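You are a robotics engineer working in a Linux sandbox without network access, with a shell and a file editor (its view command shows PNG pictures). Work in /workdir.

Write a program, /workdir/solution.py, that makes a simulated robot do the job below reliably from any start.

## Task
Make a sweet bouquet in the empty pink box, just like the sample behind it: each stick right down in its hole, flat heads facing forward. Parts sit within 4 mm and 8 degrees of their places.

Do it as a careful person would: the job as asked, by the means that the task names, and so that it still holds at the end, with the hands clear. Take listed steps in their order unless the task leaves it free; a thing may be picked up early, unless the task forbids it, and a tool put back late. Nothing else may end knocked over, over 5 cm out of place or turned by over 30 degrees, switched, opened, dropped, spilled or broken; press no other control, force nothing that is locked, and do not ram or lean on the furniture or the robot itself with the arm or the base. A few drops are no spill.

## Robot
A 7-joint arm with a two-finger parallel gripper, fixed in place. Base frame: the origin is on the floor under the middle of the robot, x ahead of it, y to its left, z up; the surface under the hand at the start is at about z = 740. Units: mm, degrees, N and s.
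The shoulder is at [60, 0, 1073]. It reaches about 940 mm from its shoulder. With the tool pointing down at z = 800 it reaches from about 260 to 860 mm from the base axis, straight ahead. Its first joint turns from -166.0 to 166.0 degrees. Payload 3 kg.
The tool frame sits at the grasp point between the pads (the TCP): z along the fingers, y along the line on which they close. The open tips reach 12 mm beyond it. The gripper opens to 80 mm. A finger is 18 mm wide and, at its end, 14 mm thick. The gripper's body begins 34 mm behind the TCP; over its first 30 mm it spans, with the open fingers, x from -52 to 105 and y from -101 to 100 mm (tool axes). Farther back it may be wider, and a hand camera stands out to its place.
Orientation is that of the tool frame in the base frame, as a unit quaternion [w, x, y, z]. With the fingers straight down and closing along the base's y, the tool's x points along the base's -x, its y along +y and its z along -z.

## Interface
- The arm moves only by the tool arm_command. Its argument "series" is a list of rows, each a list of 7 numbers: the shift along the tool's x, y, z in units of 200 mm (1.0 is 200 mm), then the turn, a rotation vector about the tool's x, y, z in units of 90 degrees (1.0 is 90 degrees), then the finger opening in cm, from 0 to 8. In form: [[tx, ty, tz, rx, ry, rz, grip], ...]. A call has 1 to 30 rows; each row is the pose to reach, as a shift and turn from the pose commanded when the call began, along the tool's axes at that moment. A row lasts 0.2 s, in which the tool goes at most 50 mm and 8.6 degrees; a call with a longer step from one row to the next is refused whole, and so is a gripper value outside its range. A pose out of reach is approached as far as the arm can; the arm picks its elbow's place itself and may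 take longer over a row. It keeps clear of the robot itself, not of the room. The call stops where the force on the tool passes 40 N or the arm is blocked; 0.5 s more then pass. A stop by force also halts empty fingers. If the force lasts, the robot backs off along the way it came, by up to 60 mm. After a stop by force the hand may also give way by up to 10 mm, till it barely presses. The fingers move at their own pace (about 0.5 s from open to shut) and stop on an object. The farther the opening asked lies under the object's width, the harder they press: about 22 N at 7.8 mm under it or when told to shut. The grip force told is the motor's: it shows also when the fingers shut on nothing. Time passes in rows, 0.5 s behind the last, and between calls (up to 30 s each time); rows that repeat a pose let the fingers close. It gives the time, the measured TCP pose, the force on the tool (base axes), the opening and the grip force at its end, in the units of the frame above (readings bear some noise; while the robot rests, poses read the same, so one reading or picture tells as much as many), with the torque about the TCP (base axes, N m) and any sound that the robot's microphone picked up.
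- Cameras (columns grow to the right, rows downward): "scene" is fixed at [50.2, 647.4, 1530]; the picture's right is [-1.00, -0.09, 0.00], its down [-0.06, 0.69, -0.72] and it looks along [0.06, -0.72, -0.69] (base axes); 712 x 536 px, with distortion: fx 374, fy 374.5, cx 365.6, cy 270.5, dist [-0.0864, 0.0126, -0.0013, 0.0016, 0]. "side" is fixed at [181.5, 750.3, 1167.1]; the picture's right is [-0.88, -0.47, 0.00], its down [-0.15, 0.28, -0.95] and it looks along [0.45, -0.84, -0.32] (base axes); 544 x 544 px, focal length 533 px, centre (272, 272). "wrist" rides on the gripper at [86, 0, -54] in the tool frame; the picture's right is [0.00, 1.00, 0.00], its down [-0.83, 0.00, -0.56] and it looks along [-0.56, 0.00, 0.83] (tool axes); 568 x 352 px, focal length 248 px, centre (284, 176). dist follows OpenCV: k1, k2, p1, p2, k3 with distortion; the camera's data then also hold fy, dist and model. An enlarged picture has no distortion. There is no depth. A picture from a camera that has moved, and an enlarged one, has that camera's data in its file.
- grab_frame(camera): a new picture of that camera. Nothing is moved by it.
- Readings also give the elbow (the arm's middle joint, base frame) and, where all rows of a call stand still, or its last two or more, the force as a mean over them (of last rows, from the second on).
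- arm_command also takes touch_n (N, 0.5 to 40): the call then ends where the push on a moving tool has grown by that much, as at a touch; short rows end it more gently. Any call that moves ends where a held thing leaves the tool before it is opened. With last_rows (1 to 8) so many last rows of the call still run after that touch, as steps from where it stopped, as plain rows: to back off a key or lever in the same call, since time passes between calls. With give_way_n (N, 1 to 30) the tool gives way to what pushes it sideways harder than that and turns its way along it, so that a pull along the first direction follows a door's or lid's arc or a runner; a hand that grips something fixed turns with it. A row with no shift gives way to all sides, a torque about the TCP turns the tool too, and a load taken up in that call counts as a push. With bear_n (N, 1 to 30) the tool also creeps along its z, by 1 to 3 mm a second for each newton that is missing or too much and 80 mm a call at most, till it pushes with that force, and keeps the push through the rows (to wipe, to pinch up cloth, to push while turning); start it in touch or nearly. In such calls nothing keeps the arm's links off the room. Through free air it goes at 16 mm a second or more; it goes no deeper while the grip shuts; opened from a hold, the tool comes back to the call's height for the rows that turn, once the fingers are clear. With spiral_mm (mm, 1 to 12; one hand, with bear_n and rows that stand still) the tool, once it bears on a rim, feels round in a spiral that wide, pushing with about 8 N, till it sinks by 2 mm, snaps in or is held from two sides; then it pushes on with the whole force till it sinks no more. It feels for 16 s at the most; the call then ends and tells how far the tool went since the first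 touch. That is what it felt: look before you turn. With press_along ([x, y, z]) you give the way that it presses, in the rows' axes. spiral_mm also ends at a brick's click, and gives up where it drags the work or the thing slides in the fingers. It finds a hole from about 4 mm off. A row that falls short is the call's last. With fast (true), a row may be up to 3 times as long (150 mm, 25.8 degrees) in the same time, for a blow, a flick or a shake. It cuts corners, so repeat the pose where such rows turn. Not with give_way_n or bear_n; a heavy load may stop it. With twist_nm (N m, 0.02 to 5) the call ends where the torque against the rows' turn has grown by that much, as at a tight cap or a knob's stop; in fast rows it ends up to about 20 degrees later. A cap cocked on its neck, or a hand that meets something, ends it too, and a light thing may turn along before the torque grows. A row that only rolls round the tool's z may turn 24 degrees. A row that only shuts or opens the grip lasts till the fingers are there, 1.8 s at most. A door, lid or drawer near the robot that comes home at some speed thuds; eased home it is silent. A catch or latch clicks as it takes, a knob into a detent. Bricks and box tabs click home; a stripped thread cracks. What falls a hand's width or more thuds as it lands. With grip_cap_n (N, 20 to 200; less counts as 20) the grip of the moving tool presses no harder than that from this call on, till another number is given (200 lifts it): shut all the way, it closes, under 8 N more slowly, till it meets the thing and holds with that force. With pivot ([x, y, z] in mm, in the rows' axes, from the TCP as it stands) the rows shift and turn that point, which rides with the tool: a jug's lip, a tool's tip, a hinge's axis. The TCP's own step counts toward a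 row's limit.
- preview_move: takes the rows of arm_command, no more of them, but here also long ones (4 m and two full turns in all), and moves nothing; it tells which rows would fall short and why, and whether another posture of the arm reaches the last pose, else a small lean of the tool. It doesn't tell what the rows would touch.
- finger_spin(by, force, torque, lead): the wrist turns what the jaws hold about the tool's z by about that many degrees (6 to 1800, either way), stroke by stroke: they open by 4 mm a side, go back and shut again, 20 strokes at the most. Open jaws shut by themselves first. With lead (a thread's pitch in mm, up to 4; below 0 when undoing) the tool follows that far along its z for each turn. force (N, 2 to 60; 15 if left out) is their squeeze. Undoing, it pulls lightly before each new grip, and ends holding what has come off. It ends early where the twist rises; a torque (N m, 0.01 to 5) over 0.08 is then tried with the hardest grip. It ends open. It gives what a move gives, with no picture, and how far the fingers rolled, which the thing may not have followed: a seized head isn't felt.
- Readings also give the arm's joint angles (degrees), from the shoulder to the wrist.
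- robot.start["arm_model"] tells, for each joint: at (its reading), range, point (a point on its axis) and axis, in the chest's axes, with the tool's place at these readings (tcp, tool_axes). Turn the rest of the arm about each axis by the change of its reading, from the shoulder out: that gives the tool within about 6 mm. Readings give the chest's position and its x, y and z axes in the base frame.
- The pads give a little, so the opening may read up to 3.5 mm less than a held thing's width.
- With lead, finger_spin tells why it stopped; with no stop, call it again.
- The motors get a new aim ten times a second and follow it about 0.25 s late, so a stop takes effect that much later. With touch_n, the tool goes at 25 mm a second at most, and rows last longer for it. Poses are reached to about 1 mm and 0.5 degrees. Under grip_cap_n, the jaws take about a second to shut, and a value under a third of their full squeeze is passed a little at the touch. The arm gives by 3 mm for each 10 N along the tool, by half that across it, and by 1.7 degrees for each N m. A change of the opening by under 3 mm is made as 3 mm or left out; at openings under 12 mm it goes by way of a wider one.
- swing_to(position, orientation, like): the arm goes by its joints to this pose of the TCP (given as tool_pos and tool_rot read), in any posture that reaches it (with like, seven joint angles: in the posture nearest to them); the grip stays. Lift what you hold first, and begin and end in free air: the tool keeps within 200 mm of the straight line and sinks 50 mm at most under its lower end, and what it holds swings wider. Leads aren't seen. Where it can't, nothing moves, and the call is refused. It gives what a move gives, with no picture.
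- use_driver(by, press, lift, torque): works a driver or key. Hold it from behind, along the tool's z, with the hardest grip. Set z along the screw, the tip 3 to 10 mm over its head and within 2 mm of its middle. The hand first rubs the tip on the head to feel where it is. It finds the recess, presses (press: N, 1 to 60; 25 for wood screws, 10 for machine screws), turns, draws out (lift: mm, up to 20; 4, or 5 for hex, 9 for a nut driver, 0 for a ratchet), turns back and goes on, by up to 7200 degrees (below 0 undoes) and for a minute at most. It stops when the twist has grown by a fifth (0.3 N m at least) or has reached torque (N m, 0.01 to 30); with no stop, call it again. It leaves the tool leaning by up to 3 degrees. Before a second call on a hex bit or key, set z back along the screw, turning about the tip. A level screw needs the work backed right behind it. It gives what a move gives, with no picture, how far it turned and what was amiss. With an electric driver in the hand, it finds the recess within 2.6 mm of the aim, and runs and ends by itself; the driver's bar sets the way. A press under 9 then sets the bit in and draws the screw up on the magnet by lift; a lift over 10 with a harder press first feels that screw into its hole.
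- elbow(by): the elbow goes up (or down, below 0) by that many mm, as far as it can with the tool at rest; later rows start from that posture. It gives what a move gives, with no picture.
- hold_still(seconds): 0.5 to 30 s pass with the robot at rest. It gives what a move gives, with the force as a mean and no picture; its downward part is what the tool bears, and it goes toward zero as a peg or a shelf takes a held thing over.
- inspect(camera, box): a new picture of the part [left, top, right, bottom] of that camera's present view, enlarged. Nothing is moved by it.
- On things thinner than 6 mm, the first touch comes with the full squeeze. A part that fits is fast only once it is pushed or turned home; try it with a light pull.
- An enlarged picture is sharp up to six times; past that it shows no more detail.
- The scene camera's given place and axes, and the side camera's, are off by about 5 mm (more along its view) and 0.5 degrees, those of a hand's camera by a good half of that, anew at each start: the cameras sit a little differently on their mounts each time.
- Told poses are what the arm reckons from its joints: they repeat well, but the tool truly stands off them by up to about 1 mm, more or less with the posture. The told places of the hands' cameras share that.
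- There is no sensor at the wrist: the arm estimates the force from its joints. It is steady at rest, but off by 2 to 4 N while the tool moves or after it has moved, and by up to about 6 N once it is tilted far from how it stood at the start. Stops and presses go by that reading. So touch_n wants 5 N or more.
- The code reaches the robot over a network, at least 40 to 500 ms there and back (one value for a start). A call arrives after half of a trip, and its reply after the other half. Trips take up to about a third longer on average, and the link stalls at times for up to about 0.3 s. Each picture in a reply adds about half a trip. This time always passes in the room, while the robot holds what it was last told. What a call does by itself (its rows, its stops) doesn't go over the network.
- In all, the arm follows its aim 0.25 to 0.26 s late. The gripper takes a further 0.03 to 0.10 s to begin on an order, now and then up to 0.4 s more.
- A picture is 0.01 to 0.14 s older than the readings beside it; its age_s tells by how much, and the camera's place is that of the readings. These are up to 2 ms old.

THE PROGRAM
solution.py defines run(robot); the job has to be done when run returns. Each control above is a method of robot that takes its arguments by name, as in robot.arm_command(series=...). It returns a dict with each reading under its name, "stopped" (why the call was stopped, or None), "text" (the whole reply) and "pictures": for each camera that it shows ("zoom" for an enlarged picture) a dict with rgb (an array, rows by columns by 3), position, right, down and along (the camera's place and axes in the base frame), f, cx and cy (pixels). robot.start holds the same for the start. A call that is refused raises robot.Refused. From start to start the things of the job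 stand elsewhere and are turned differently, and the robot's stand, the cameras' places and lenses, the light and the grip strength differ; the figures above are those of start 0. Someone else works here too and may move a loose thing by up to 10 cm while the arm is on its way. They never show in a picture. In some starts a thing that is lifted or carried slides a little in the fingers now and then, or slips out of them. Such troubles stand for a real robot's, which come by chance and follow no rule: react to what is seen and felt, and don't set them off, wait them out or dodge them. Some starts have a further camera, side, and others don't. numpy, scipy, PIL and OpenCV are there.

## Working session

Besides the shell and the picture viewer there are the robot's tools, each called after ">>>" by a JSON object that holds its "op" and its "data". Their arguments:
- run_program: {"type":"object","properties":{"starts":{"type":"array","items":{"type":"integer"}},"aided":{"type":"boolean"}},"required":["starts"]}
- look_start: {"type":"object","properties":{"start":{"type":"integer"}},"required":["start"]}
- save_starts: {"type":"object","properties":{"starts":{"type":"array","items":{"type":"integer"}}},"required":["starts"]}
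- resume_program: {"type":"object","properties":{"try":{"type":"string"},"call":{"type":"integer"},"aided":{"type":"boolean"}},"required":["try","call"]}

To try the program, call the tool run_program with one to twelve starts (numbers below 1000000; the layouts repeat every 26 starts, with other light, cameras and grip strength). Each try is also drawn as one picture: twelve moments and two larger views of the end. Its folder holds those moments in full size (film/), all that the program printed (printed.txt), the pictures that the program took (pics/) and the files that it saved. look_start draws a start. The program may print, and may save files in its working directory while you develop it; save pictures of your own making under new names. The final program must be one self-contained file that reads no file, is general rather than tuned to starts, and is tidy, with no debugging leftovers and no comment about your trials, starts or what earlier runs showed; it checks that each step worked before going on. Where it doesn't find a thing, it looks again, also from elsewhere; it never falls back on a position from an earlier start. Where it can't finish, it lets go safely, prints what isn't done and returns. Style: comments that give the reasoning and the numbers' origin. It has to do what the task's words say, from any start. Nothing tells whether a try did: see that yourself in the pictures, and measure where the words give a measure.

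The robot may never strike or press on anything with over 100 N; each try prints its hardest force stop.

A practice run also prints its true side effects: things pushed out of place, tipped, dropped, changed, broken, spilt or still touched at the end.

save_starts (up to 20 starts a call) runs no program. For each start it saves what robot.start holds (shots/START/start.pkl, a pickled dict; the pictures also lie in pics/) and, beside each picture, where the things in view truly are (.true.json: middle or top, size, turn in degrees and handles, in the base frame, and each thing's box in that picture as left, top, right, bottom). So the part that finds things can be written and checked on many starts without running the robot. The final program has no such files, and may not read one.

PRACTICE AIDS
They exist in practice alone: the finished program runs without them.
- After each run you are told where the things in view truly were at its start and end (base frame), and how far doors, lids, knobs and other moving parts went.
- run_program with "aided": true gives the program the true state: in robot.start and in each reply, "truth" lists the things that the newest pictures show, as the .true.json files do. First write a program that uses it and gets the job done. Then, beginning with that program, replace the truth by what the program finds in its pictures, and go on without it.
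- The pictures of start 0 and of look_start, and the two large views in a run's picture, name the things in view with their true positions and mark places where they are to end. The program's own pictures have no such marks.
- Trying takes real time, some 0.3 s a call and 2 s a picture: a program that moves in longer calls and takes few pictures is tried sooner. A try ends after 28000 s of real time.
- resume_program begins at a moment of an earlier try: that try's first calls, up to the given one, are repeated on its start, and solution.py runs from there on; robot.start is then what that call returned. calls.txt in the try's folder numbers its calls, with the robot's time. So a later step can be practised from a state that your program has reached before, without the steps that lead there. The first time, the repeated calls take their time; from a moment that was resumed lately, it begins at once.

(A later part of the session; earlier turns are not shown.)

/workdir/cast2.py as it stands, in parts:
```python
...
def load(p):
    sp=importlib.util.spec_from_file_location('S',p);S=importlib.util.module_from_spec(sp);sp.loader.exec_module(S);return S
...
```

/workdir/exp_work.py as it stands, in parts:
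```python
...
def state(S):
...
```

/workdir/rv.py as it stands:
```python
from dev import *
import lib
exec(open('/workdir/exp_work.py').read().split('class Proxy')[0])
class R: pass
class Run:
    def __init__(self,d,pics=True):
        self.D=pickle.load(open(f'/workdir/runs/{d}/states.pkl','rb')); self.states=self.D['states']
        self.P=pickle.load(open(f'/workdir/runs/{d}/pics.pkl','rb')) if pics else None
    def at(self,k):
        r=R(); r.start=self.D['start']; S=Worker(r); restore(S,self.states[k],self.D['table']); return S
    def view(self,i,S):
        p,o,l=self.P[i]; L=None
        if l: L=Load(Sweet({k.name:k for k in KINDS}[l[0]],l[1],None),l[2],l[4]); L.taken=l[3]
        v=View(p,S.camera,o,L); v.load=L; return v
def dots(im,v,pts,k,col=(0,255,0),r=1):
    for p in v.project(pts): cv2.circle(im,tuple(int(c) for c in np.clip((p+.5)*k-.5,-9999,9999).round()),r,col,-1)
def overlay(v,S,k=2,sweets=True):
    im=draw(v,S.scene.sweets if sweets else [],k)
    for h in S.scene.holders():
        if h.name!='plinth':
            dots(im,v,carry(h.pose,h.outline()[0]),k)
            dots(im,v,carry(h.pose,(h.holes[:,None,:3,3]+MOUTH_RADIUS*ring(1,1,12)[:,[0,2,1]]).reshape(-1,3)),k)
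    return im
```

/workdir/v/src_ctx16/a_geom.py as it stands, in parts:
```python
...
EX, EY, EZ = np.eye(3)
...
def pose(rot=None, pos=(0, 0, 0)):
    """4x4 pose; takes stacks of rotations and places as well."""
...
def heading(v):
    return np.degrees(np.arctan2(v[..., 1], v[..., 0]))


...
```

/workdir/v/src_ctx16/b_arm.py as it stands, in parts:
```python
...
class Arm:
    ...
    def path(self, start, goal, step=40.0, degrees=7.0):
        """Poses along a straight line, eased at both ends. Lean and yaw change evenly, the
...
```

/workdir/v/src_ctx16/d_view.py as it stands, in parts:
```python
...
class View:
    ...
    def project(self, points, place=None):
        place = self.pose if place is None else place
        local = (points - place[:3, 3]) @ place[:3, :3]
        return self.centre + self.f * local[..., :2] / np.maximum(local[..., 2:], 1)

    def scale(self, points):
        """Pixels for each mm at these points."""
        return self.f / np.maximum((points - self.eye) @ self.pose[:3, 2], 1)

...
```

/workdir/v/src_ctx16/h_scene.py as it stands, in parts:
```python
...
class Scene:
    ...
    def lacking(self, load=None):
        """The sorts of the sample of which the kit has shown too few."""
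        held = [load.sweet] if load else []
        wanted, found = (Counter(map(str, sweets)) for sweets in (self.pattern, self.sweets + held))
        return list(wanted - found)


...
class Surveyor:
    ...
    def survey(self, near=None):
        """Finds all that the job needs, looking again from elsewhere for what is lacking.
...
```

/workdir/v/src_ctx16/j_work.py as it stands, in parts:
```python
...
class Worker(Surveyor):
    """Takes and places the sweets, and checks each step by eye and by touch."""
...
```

```bash
cd /workdir; cat exp_work.py; head -30 runs/082_start251/calls.txt
```

```text
import pickle,time,traceback,sys,os,glob
def describe(m):
    if isinstance(m,Drag): return f"{m.sweet} DRAG {np.round(m.by[:2])} lean {angle_between(m.tool[:3,2],-EZ):.0f} cost {m.cost:.1f}"
    t0=m.sweet.pose@m.hold; t1=m.spot.pose@m.hold
    c=np.abs(m.hold[:3,1]); fam='stick' if m.width<5 else 'ball' if m.sweet.kind is BALL else 'face' if c[1]>.9 else 'long' if c[2]>.9 else 'edge'
    src='loose' if not m.sweet.holder else m.sweet.holder.name+str(m.sweet.hole)
    return f"{m.sweet} {src}->{m.spot.holder.name if m.spot.holder else 'table'} {m.spot.hole} {fam} tilt {angle_between(m.hold[:3,2],-EZ):.0f} lean {angle_between(t0[:3,2],-EZ):.0f},{angle_between(t1[:3,2],-EZ):.0f} cost {m.cost:.1f}"
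PICS=[]; STATES=[]; CALLS=[]
def state(S):
    sc=S.scene; hs=[h for h in sc.holders() if h.name!='plinth']
    def H(h): return None if h is None or h not in hs else hs.index(h)
    def sw(s): return (s.kind.name,s.colour,s.pose,H(s.holder),s.hole,s.quality)
    L=S.arm.load
    return dict(error=S.camera.error,wood=S.camera.wood,z=sc.table.z,holders=[(h.name,h.pose) for h in hs],sweets=[sw(s) for s in sc.sweets+sc.pattern],
        flags=[(s.fault,s.seen_close) for s in sc.sweets+sc.pattern],aim=S.arm.aim,opening=S.arm.opening,reading={k:v for k,v in S.arm.reading.items() if k!='pictures'},
        load=L and (sw(L.sweet),L.grip,L.taken,L.width,L.unsure),failed=list(S.planner.failed),detours=dict(S.planner.detours),rightings=dict(S.planner.rightings),
        calls=getattr(S.robot,'calls',0),pics=len(PICS))
def restore(S,W,table):
    sc=S.scene; t=Table.__new__(Table); t.__dict__.update(table); t.z=W['z']; sc.table=t; H=[]
    for n,p in W['holders']:
        if n=='plinth': continue
        h={'box':sc.box,'sample':sc.sample}.get(n) or stand(); h.pose=p; H.append(h)
        if n=='stand': sc.stands.append(h)
    K={k.name:k for k in KINDS}
    def sw(k,c,p,h,hole,q):
        s=Sweet(K[k],c,p,None if h is None else H[h],hole); s.quality=q; return s
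    for e,f in zip(W['sweets'],W.get('flags') or [(False,True)]*99):
        s=sw(*e); s.fault,s.seen_close=f; (sc.pattern if s.holder is sc.sample else sc.sweets).append(s)
    S.surveyed=True; S.camera.error,S.camera.wood,S.camera.calibrated=W['error'],W['wood'],True
    if 'opening' in W:
        S.arm.aim,S.arm.opening,S.arm.reading=W['aim'],W['opening'],W['reading']
        if W['load']: L=S.arm.load=Load(sw(*W['load'][0]),W['load'][1],W['load'][3]); L.taken,L.unsure=W['load'][2],W['load'][4]
        S.planner.failed,S.planner.detours,S.planner.rightings=W['failed'],Counter(W['detours']),Counter(W['rightings'])
class Proxy:
    def __init__(self,robot): self._r,self.calls,self.start,self.Refused=robot,0,robot.start,robot.Refused
    def __getattr__(self,name):
        f=getattr(self._r,name)
        def call(**k):
            self.calls+=1; r=f(**k); CALLS.append((name,k,{a:b for a,b in r.items() if a not in ('pictures','text')})); return r
        return call
LAST={}
def true_things(robot):
    T=robot.grab_frame(camera='scene').get('truth')
    if isinstance(T,dict): T=T.get('things',T)
    return T or []
def watch(robot):
    if 'truth' not in robot.start: return
    T=true_things(robot); old=LAST.get('T'); LAST['T']=T
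    for t in T if old else []:
        d=min([np.linalg.norm(np.subtract(t['centre'],o['centre'])) for o in old if o['name']==t['name']],default=999)
        if d>4: print('      TRUE moved',t['name'],t['centre'],'yaw',t['yaw'],'tilt',t['tilt'],round(d))
def verdict(robot,sc):
    if 'truth' not in robot.start or sc.box.pose is None: return ''
    T=true_things(robot); b=[t for t in T if 'box' in t['name']][0]; box=bouquet_box('b'); box.pose=pose(sc.box.pose[:3,:3],(*b['centre'][:2],785)); out=[]; worst=[0,0,0]
    for s in sc.pattern:
        seat=box.seat(s.hole,s.kind); c=carry(seat,(s.kind.half[2]-s.kind.reach)/2*EZ)
        t=min([t for t in T if t['name'].startswith(s.kind.name)],key=lambda t:np.linalg.norm(t['centre']-c),default=None)
        if t is None: out.append(f'{s.hole}:unseen'); continue
        e=(t['centre']-c)@box.pose[:3,:3]; dt=t['tilt']-angle_between(seat[:3,2],EZ); dy=0 if s.kind is BALL else wrap(t['yaw']-b['yaw'],180)
        print('   TRUE',s.hole,s,e.round(1),'tilt',round(dt,1),'yaw',dy); worst=np.maximum(worst,[np.linalg.norm(e),abs(dt),abs(dy)])
        if np.linalg.norm(e)>4 or abs(dy)>6: out.append(f'{s.hole}:{np.linalg.norm(e):.1f}/{dy:.0f}')
    return f'TRUE worst {np.round(worst,1)} {out}'
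SHAKE=False
def shake(S,k,rng=np.random.default_rng()):
    sc=S.scene
    if S.arm.load: return
    if k in (0,8,18): h=sc.box
    elif k in (3,12): h=sc.stands[k%2]
    elif k==5:
        for s in sc.sweets:
            if not s.holder:
                for _ in range(50):
                    p=shifted(s.pose,rng.uniform(40,100)*turn(rng.uniform(0,360)*EZ)@EX)
                    if sc.obstacles([s]).sweet_room(s.kind,shifted(p,5*EZ)[None])[0]>3 and sc.table.inside(p[:3,3])>60: print('SHAKE',s,(p-s.pose)[:2,3].round()); s.pose=p; break
        return
    else: return
    for _ in range(300):
        p=h.pose@pose(turn(rng.uniform(-15,15)*EZ),rng.uniform(15,100)*turn(rng.uniform(0,360)*EZ)@EX); rim=carry(p,h.outline()[0])-20*EZ
        if min(o.distance(rim).min() for o in sc.holders() if o is not h)>10 and sc.table.distance(rim).min()>10 and all(np.linalg.norm(rim[:,None,:2]-s.body()[:,:2],axis=-1).min()>5 for s in sc.sweets if not s.holder):
            print('SHAKE',h.name,(p-h.pose)[:2,3].round(),difference(p,h.pose)[1].round())
            for s in sc.sweets:
                if s.holder is h: s.pose=p@inverse(h.pose)@s.pose
            h.pose=p; return
final_run=run
def run(robot):
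    t0=time.time(); out=sys.stdout; sys.stdout=open('log.txt','w',buffering=1); np.set_printoptions(suppress=True,linewidth=200)
    robot=Proxy(robot); init,winit,survey,nextm=View.__init__,Worker.__init__,Worker.survey,Planner.next_move; me=[]; mode=MODE
    if isinstance(mode,tuple):
        OLD=pickle.load(open(f'/workdir/runs/{mode[0]}/states.pkl','rb')); robot.start=OLD['start']; old=next(w for w in OLD['states'] if w['calls']==mode[1]); robot.calls=mode[1]
    def keep(self,picture,camera,opening,load=None):
        init(self,picture,camera,opening,load); PICS.append((picture,opening,load and (load.sweet.kind.name,load.sweet.colour,load.grip,load.taken,load.width)))
    def born(self,r): winit(self,r); me.append(self)
    def save(): pickle.dump(dict(start=robot.start,states=STATES,calls=CALLS,table=me[0].scene.table.__dict__),open('states.pkl','wb'))
    def first(self,*a):
        if self.scene.table is None and mode=='pre':
            keys=pickle.load(open('/workdir/v/keys.pkl','rb')); now=np.r_[robot.start['joint angles'],robot.start['pictures']['wrist']['rgb'].mean((0,1))]
            W=pickle.load(open(f'/workdir/v/w/full{keys[min(keys,key=lambda k:np.abs(np.array(k)-now).sum())]}.pkl','rb')); restore(self,dict(W,z=W['table']['z']),W['table']); return
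        if self.scene.table is None and isinstance(mode,tuple):
            restore(self,old,OLD['table'])
            if len(mode)<3: return
            self.rise()
        t=time.time(); n=len(PICS); survey(self,*a); log('SURVEY',*a,'pics',n,len(PICS),round(time.time()-t),'s lacking',self.scene.lacking(self.arm.load),[f'{s} {np.round(s.pose[:3,3])} q{s.quality:.2f}' for s in self.scene.sweets if not s.holder])
    def plan(self):
        if len(STATES)>(mode[2] if isinstance(mode,tuple) and len(mode)>2 else 60): raise Unfinished('dev cap')
        if SHAKE: shake(me[0],len(STATES))
        watch(robot); STATES.append(state(me[0])); save(); t=time.time(); m=nextm(self); print(f'#{len(STATES)-1} call {robot.calls} pic {len(PICS)} plan {time.time()-t:.0f}s',end=' ' if m else '\n'); return m
    View.__init__,Worker.__init__,Worker.survey,Planner.next_move=keep,born,first,plan
    err=''
    try: final_run(robot)
    except Exception as e: print(traceback.format_exc()); err=repr(e)
    S=me[0]; last=open('log.txt').read().splitlines()[-1][:100]
    try: err+=verdict(robot,S.scene)
    except Exception as e: print(traceback.format_exc())
    sys.stdout=out; STATES.append(state(S)); save(); pickle.dump(PICS,open('pics.pkl','wb'))
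    L=open('log.txt').read().splitlines()
    print('t',round(time.time()-t0),'MB',__import__('resource').getrusage(0).ru_maxrss//1000,'pics',len(PICS),'steps',len(STATES),'surprises',sum('SURPRISE' in l for l in L),'unfilled',S.scene.unfilled(),err,last)
1 2.4 s arm_command
2 4.0 s arm_command
3 4.4 s grab_frame
4 7.5 s arm_command
5 7.9 s grab_frame
6 11.0 s arm_command
7 11.4 s grab_frame
8 16.0 s arm_command
9 16.4 s grab_frame
10 19.1 s arm_command
11 19.5 s grab_frame
12 22.3 s arm_command
13 22.7 s grab_frame
14 25.4 s arm_command
15 25.9 s grab_frame
16 28.5 s arm_command
17 28.9 s grab_frame
18 31.6 s arm_command
19 32.0 s grab_frame
20 35.5 s arm_command
21 35.9 s grab_frame
22 38.5 s arm_command
23 38.9 s grab_frame
24 41.6 s arm_command
25 42.1 s grab_frame
26 44.7 s arm_command
27 45.9 s elbow
28 46.4 s grab_frame
29 49.0 s arm_command
30 50.7 s elbow
```

```bash
cd /workdir; cat t218.py | head -60; cat runs/082_start251/pics/213_*.json; ls runs/082_start251/pics/*.png | xargs -n1 basename | tr '\n' ' '; cat src/d_view.py | head -80
```

```text
from rv import *
import time
r=Run('044_start218',False)
R183={'stopped': None,'tool_pos': [402.6, 237.1, 866.8], 'tool_rot': [0.327, -0.477, 0.792, 0.197],'gripper_width': 25.5,'joint angles': [81.9, 1.5, -48.3, 155.3, 129.4, 27.0, -152.8]}
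R185={'stopped': None,'tool_pos': [401.6, 237.0, 1000.3], 'tool_rot': [0.33, -0.476, 0.791, 0.198],'gripper_width': 25.5,'joint angles': [97.7, -36.1, -57.6, 149.5, 127.2, -13.1, -160.1]}
def at(RD):
    S=r.at(6); sc=S.scene; s=[s for s in sc.sweets if not s.holder][0]
    S.arm.reading=RD; S.arm.aim=S.arm.measured(); S.arm.opening=0
    S.arm.load=Load(s,inverse(S.arm.aim)@pose(pos=backed(S.arm.aim,-5)[:3,3]),27.2); sc.sweets.remove(s)
    return S
if __name__=='__main__':
    S=at(R183); sc=S.scene; arm=S.arm; ob=sc.obstacles(); L=arm.load
    for st in sc.stands:
        for h in sc.free_holes(st):
            goal=shifted(pose(pos=st.seat(h,BALL)[:3,3]),DRAW*EZ)@inverse(L.grip)
            q,sl=arm.model.posture(goal[None]); w=find_way(arm,ob,arm.aim,goal,27,L)
            tools=arm.path(arm.aim,goal,step=20,degrees=6); tr=arm.model.track(arm.joints(),tools)
            print(h,goal[:3,3],q,sl,'way',w and len(w),'track',None if tr is None else tr[-1],ob.hand_room(goal[None],27),ob.arm_room(goal[None])[0])
            print('   backdrops',(backdrops(ob,goal,L)[:9:3]-goal)[:,:3,3].tolist())
{"position": [305.7, 704.3, 1019.6], "right": [0.4903, -0.7857, 0.3772], "down": [-0.8683, -0.4028, 0.2894], "along": [-0.0755, -0.4694, -0.8797], "f": 471.2, "cx": 286.8, "cy": 224.4, "age_s": 0.105}000_scene.png 000_side.png 000_wrist.png 003_wrist.png 006_wrist.png 008_wrist.png 011_wrist.png 013_wrist.png 016_wrist.png 018_wrist.png 021_wrist.png 023_wrist.png 026_wrist.png 028_wrist.png 031_wrist.png 034_wrist.png 038_wrist.png 041_wrist.png 043_wrist.png 046_wrist.png 050_zoom.png 053_zoom.png 056_zoom.png 058_zoom.png 064_zoom.png 066_zoom.png 069_zoom.png 071_zoom.png 074_zoom.png 077_zoom.png 081_wrist.png 091_wrist.png 093_wrist.png 095_wrist.png 098_zoom.png 101_zoom.png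 107_wrist.png 116_wrist.png 118_wrist.png 125_wrist.png 130_wrist.png 139_wrist.png 141_wrist.png 148_wrist.png 152_wrist.png 159_wrist.png 162_wrist.png 168_wrist.png 171_wrist.png 180_wrist.png 183_wrist.png 188_wrist.png 194_wrist.png 205_wrist.png 208_wrist.png 210_wrist.png 213_zoom.png 216_zoom.png 218_zoom.png 220_zoom.png 223_zoom.png 225_zoom.png 228_wrist.png 230_wrist.png 232_wrist.png 234_wrist.png 237_wrist.png 239_wrist.png 241_wrist.png 244_wrist.png 246_wrist.png 248_wrist.png 250_wrist.png 252_wrist.png 254_wrist.png 256_wrist.png 259_zoom.png 261_zoom.png 263_zoom.png 265_zoom.png 267_zoom.png 270_zoom.png 273_wrist.png 287_zoom.png 289_zoom.png 292_wrist.png 300_wrist.png 302_wrist.png 318_wrist.png 321_wrist.png 329_wrist.png 331_wrist.png 337_wrist.png 339_zoom.png 341_zoom.png 343_zoom.png 347_wrist.png 356_zoom.png 358_zoom.png 361_wrist.png 369_wrist.png 372_wrist.png 377_wrist.png 380_wrist.png 391_wrist.png 398_wrist.png 400_wrist.png 406_wrist.png 408_wrist.png 415_wrist.png 417_zoom.png 419_zoom.png 421_zoom.png 423_wrist.png 431_wrist.png 433_wrist.png 440_wrist.png 443_wrist.png 452_wrist.png 454_wrist.png 461_wrist.png 465_wrist.png 475_wrist.png 478_wrist.png 485_wrist.png 489_wrist.png 498_wrist.png 500_wrist.png 507_wrist.png 509_zoom.png 511_zoom.png 513_zoom.png 516_wrist.png 524_wrist.png 526_wrist.png 532_wrist.png 536_wrist.png 544_wrist.png 546_wrist.png 552_wrist.png 554_wrist.png 560_wrist.png 562_wrist.png 569_wrist.png 572_wrist.png 580_wrist.png 582_wrist.png 588_wrist.png 594_wrist.png 603_wrist.png 605_wrist.png 610_wrist.png 615_wrist.png 624_wrist.png 626_wrist.png 631_wrist.png 633_zoom.png 636_zoom.png 639_zoom.png 641_wrist.png 643_wrist.png 645_wrist.png 647_wrist.png 649_wrist.png 651_wrist.png 653_wrist.png 655_wrist.png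 657_wrist.png 659_wrist.png 661_wrist.png 663_wrist.png 665_wrist.png 667_wrist.png 
# ---------------------------------------------------------------- pictures

# Colours are told by two log ratios, a = log(red / green) and b = log(green / blue), taken
# relative to the table's wood, which removes the light's strength and the camera's cast.
# Each entry is the range of a and of b that the stuff shows between gloss and shadow.
SHADES = {
    "wood": (-0.09, 0.09, -0.13, 0.24),
    "red": (0.45, 1.60, -0.44, -0.08),
    "pink": (-0.03, 0.80, -0.72, -0.36),
    "purple": (0.00, 0.50, -1.50, -0.76),
    "blue": (-1.30, -0.27, -1.40, -0.60),
    "green": (-1.40, -0.45, -0.20, 0.80),
    "orange": (0.19, 0.75, -0.06, 1.90),
    "yellow": (-0.35, 0.02, 0.32, 2.20),
    "gold": (-0.35, 0.33, 0.36, 2.20),
    "white": (-0.28, -0.07, -0.45, -0.22),
    "dark": (-0.10, 0.22, -0.36, 0.10),
}
GREY = np.array([-0.19, -0.33])
COLOURS = [colour for colour in SHADES if any(colour in kind.colours for kind in KINDS)]
ALIKE = ({"yellow", "gold"}, {"gold", "orange"}, {"red", "orange"}, {"purple", "pink"})    # in gloss or at rims
# the wrist camera in the tool frame, as told: right, down, along; place
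MOUNT = pose(unit([[0, 1, 0], [-0.829, 0, -0.559], [-0.559, 0, 0.829]]).T, [86, 0, -54])


def alike(colour, other):
    return colour == other or {colour, other} in ALIKE


def disc(radius):
    size = 2 * max(1, int(round(radius))) + 1
    return cv2.getStructuringElement(cv2.MORPH_ELLIPSE, (size, size))


def widened(mask, radius):
    return np.uint8(cv2.distanceTransform(np.uint8(mask == 0), cv2.DIST_L2, 5) <= radius)


def fill_hull(mask, pixels):
    hull = cv2.convexHull(np.clip(pixels, -3000, 3000).round().astype(np.int32))
    cv2.fillConvexPoly(mask, hull, 1)


def wood_tone(tone, fingers):
    """The grey fingers show the cast of light and camera, and so about where the wood lies. It is
    by far the commonest colour near there, so a few medians home in on it."""
    wood = np.median(tone[fingers > 0], 0) - (*GREY, 0)
    for _ in range(3):
        near = (np.abs(tone[..., :2] - wood[:2]) < (0.15, 0.2)).all(-1)
        wood = np.median(tone[near], 0) if near.any() else wood
    return wood


class Camera:
    """What the pictures have told about the wrist camera itself."""

    def __init__(self, picture):
        self.f, self.centre = picture["f"], np.array([picture["cx"], picture["cy"]])
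        self.size = np.array(picture["rgb"].shape[1::-1])
        self.error = np.eye(4)      # its true pose in the frame of its told pose
        self.calibrated = False
        self.wood = None            # a, b and log brightness of the table


class View:
    def __init__(self, picture, camera, opening, load=None):
        self.camera, self.rgb, self.f = camera, picture["rgb"], picture["f"]
        axes = np.array([picture["right"], picture["down"], picture["along"]]).T
        self.told = pose(Rotation.from_matrix(axes).as_matrix(), picture["position"])
        self.tool = self.told @ inverse(MOUNT)
        self.centre = np.array([picture["cx"], picture["cy"]]) - 0.5     # pixels count from 0
        self.size = np.array(self.rgb.shape[1::-1])
        self.hidden = np.zeros(self.rgb.shape[:2], np.uint8)
        for box, side in itertools.product(FINGER, (-1, 1)):
            corners = (box_points([box], 99) + opening / 2 * EY) * (1, side, 1)
            fill_hull(self.hidden, self.project(carry(self.tool, corners)))
        self.fingers = self.hidden.copy()
        if load:
            kind = load.sweet.kind
```

```bash
cd /workdir && cat > replay.py <<'E'
from rv import *
import json,glob,os
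from PIL import Image
class Tape:
    def __init__(self,d):
        self.files=sorted([f for f in glob.glob(f'/workdir/runs/{d}/pics/*.png') if 'wrist' in f or 'zoom' in f],key=lambda f:int(os.path.basename(f).split('_')[0])); self.i=1
        self.nums=[int(os.path.basename(f).split('_')[0]) for f in self.files]
    def pic(self,i):
        p=json.load(open(self.files[i][:-3]+'json')); p['rgb']=np.array(Image.open(self.files[i]).convert('RGB')); return p
    def seek(self,n): self.i=self.nums.index(n)
def player(d,like):
    T=Tape(d); r=R(); r.start=dict(Run(like,False).D['start']); r.start['pictures']={'wrist':T.pic(0)}
    S=Worker(r); S.tape=T; S.open=80; S.stop=9999
    def picture(target=None,width=None):
        v=View(T.pic(T.i),S.camera,S.open); v.n=T.nums[T.i]; T.i+=1; S.arm.aim=v.tool; return v
    def look(target,distance,direction=EZ,width=None):
        if T.i>=len(T.files) or ('zoom' in T.files[T.i])!=(width is not None): print('   no pic',np.round(target),width); return []
        v=View(T.pic(T.i),S.camera,S.open); px=v.project(np.array([target]))[0]
        off=np.linalg.norm(px-v.size/2)/v.scale(target)
        if off>40: print('   miss',T.nums[T.i],np.round(target),round(off)); return []
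        return [picture()]
    def tour(attempt):
        V=[]
        while T.i<len(T.files) and 'wrist' in T.files[T.i] and T.nums[T.i]<S.stop: V.append(picture())
        print('   tour',[v.n for v in V]); return V
    S.picture,S.look,S.tour=picture,look,tour; S.arm.move=lambda *a,**k:True
    return S
def show(S):
    for s in S.scene.sweets: print('  ',s,s.holder and s.holder.name,s.hole,s.pose[:3,3].round(),s.pose[:3,2].round(2),'q',round(s.quality,2),s.seen_close)
    print('   stands',[(h.pose[:3,3].round(),round(heading(h.pose[:3,0]))) for h in S.scene.stands],'lacking',S.scene.lacking())
E
cat > r251.py <<'E'
from replay import *
S=player('082_start251','078_start225'); S.survey(); show(S); print(S.tape.nums[S.tape.i])
pickle.dump((state(S),S.scene.table.__dict__),open('v/r251.pkl','wb'))
E
time python3 r251.py
```

```text
   tour [11, 13, 16, 18, 21, 23, 26, 28, 31, 34, 38, 41, 43, 46]
   purple ball stand 7 [310. 591. 811.] [-0. -0.  1.] q 0.96 False
   red ball stand 6 [363. 539. 811.] [0. 0. 1.] q 0.86 False
   gold star stand 1 [399. 674. 887.] [ 0. -0.  1.] q 0.8 False
   orange toffee stand 0 [448. 622. 887.] [-0. -0.  1.] q 0.8 False
   yellow ball stand 8 [258. 644. 811.] [-0. -0.  1.] q 0.77 False
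   orange toffee stand 2 [348. 727. 887.] [ 0. -0.  1.] q 0.75 False
   pink swirl stand 5 [304. 686. 847.] [ 0. -0.  1.] q 0.7 False
   pink bow stand 4 [355. 635. 793.] [ 0. -0.  1.] q 0.67 False
   red ball stand 7 [688. 219. 811.] [-0. -0.  1.] q 0.87 False
   green ball stand 8 [636. 272. 811.] [-0. -0.  1.] q 0.85 False
   gold star stand 2 [724. 356. 887.] [ 0. -0.  1.] q 0.74 False
   blue swirl stand 5 [681. 317. 848.] [0. 0. 1.] q 0.71 False
   orange toffee stand 0 [826. 253. 887.] [-0. -0.  1.] q 0.65 False
   pink swirl stand 3 [785. 213. 847.] [0. 0. 1.] q 0.63 False
   yellow ball None None [762. 107. 754.] [0.1 1.  0. ] q 0.72 True
   blue swirl None None [527. 593. 747.] [ 0.7 -0.7 -0. ] q 0.73 True
   stands [(array([355., 634., 777.]), 134), (array([732., 264., 777.]), 135)] lacking []
81
real	1m28.599s
user	1m28.471s
sys	0m0.652s
```

```bash
cd /workdir && cat > m251.py <<'E'
import sys,glob,cv2,numpy as np
d=sys.argv[1]; ims=[]
for n in sys.argv[2:]:
    f=[f for f in glob.glob(f'runs/{d}/pics/{int(n):03d}_*.png')][0]; im=cv2.imread(f); cv2.putText(im,n,(5,25),0,.8,(0,0,255),2); ims.append(im)
while len(ims)%3: ims.append(ims[0]*0)
cv2.imwrite('v/m.png',np.vstack([np.hstack(ims[i:i+3]) for i in range(0,len(ims),3)]))
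E
python3 m251.py 082_start251 205 208 210 213 216 218 220 223 225
```

```text
(no output)
```

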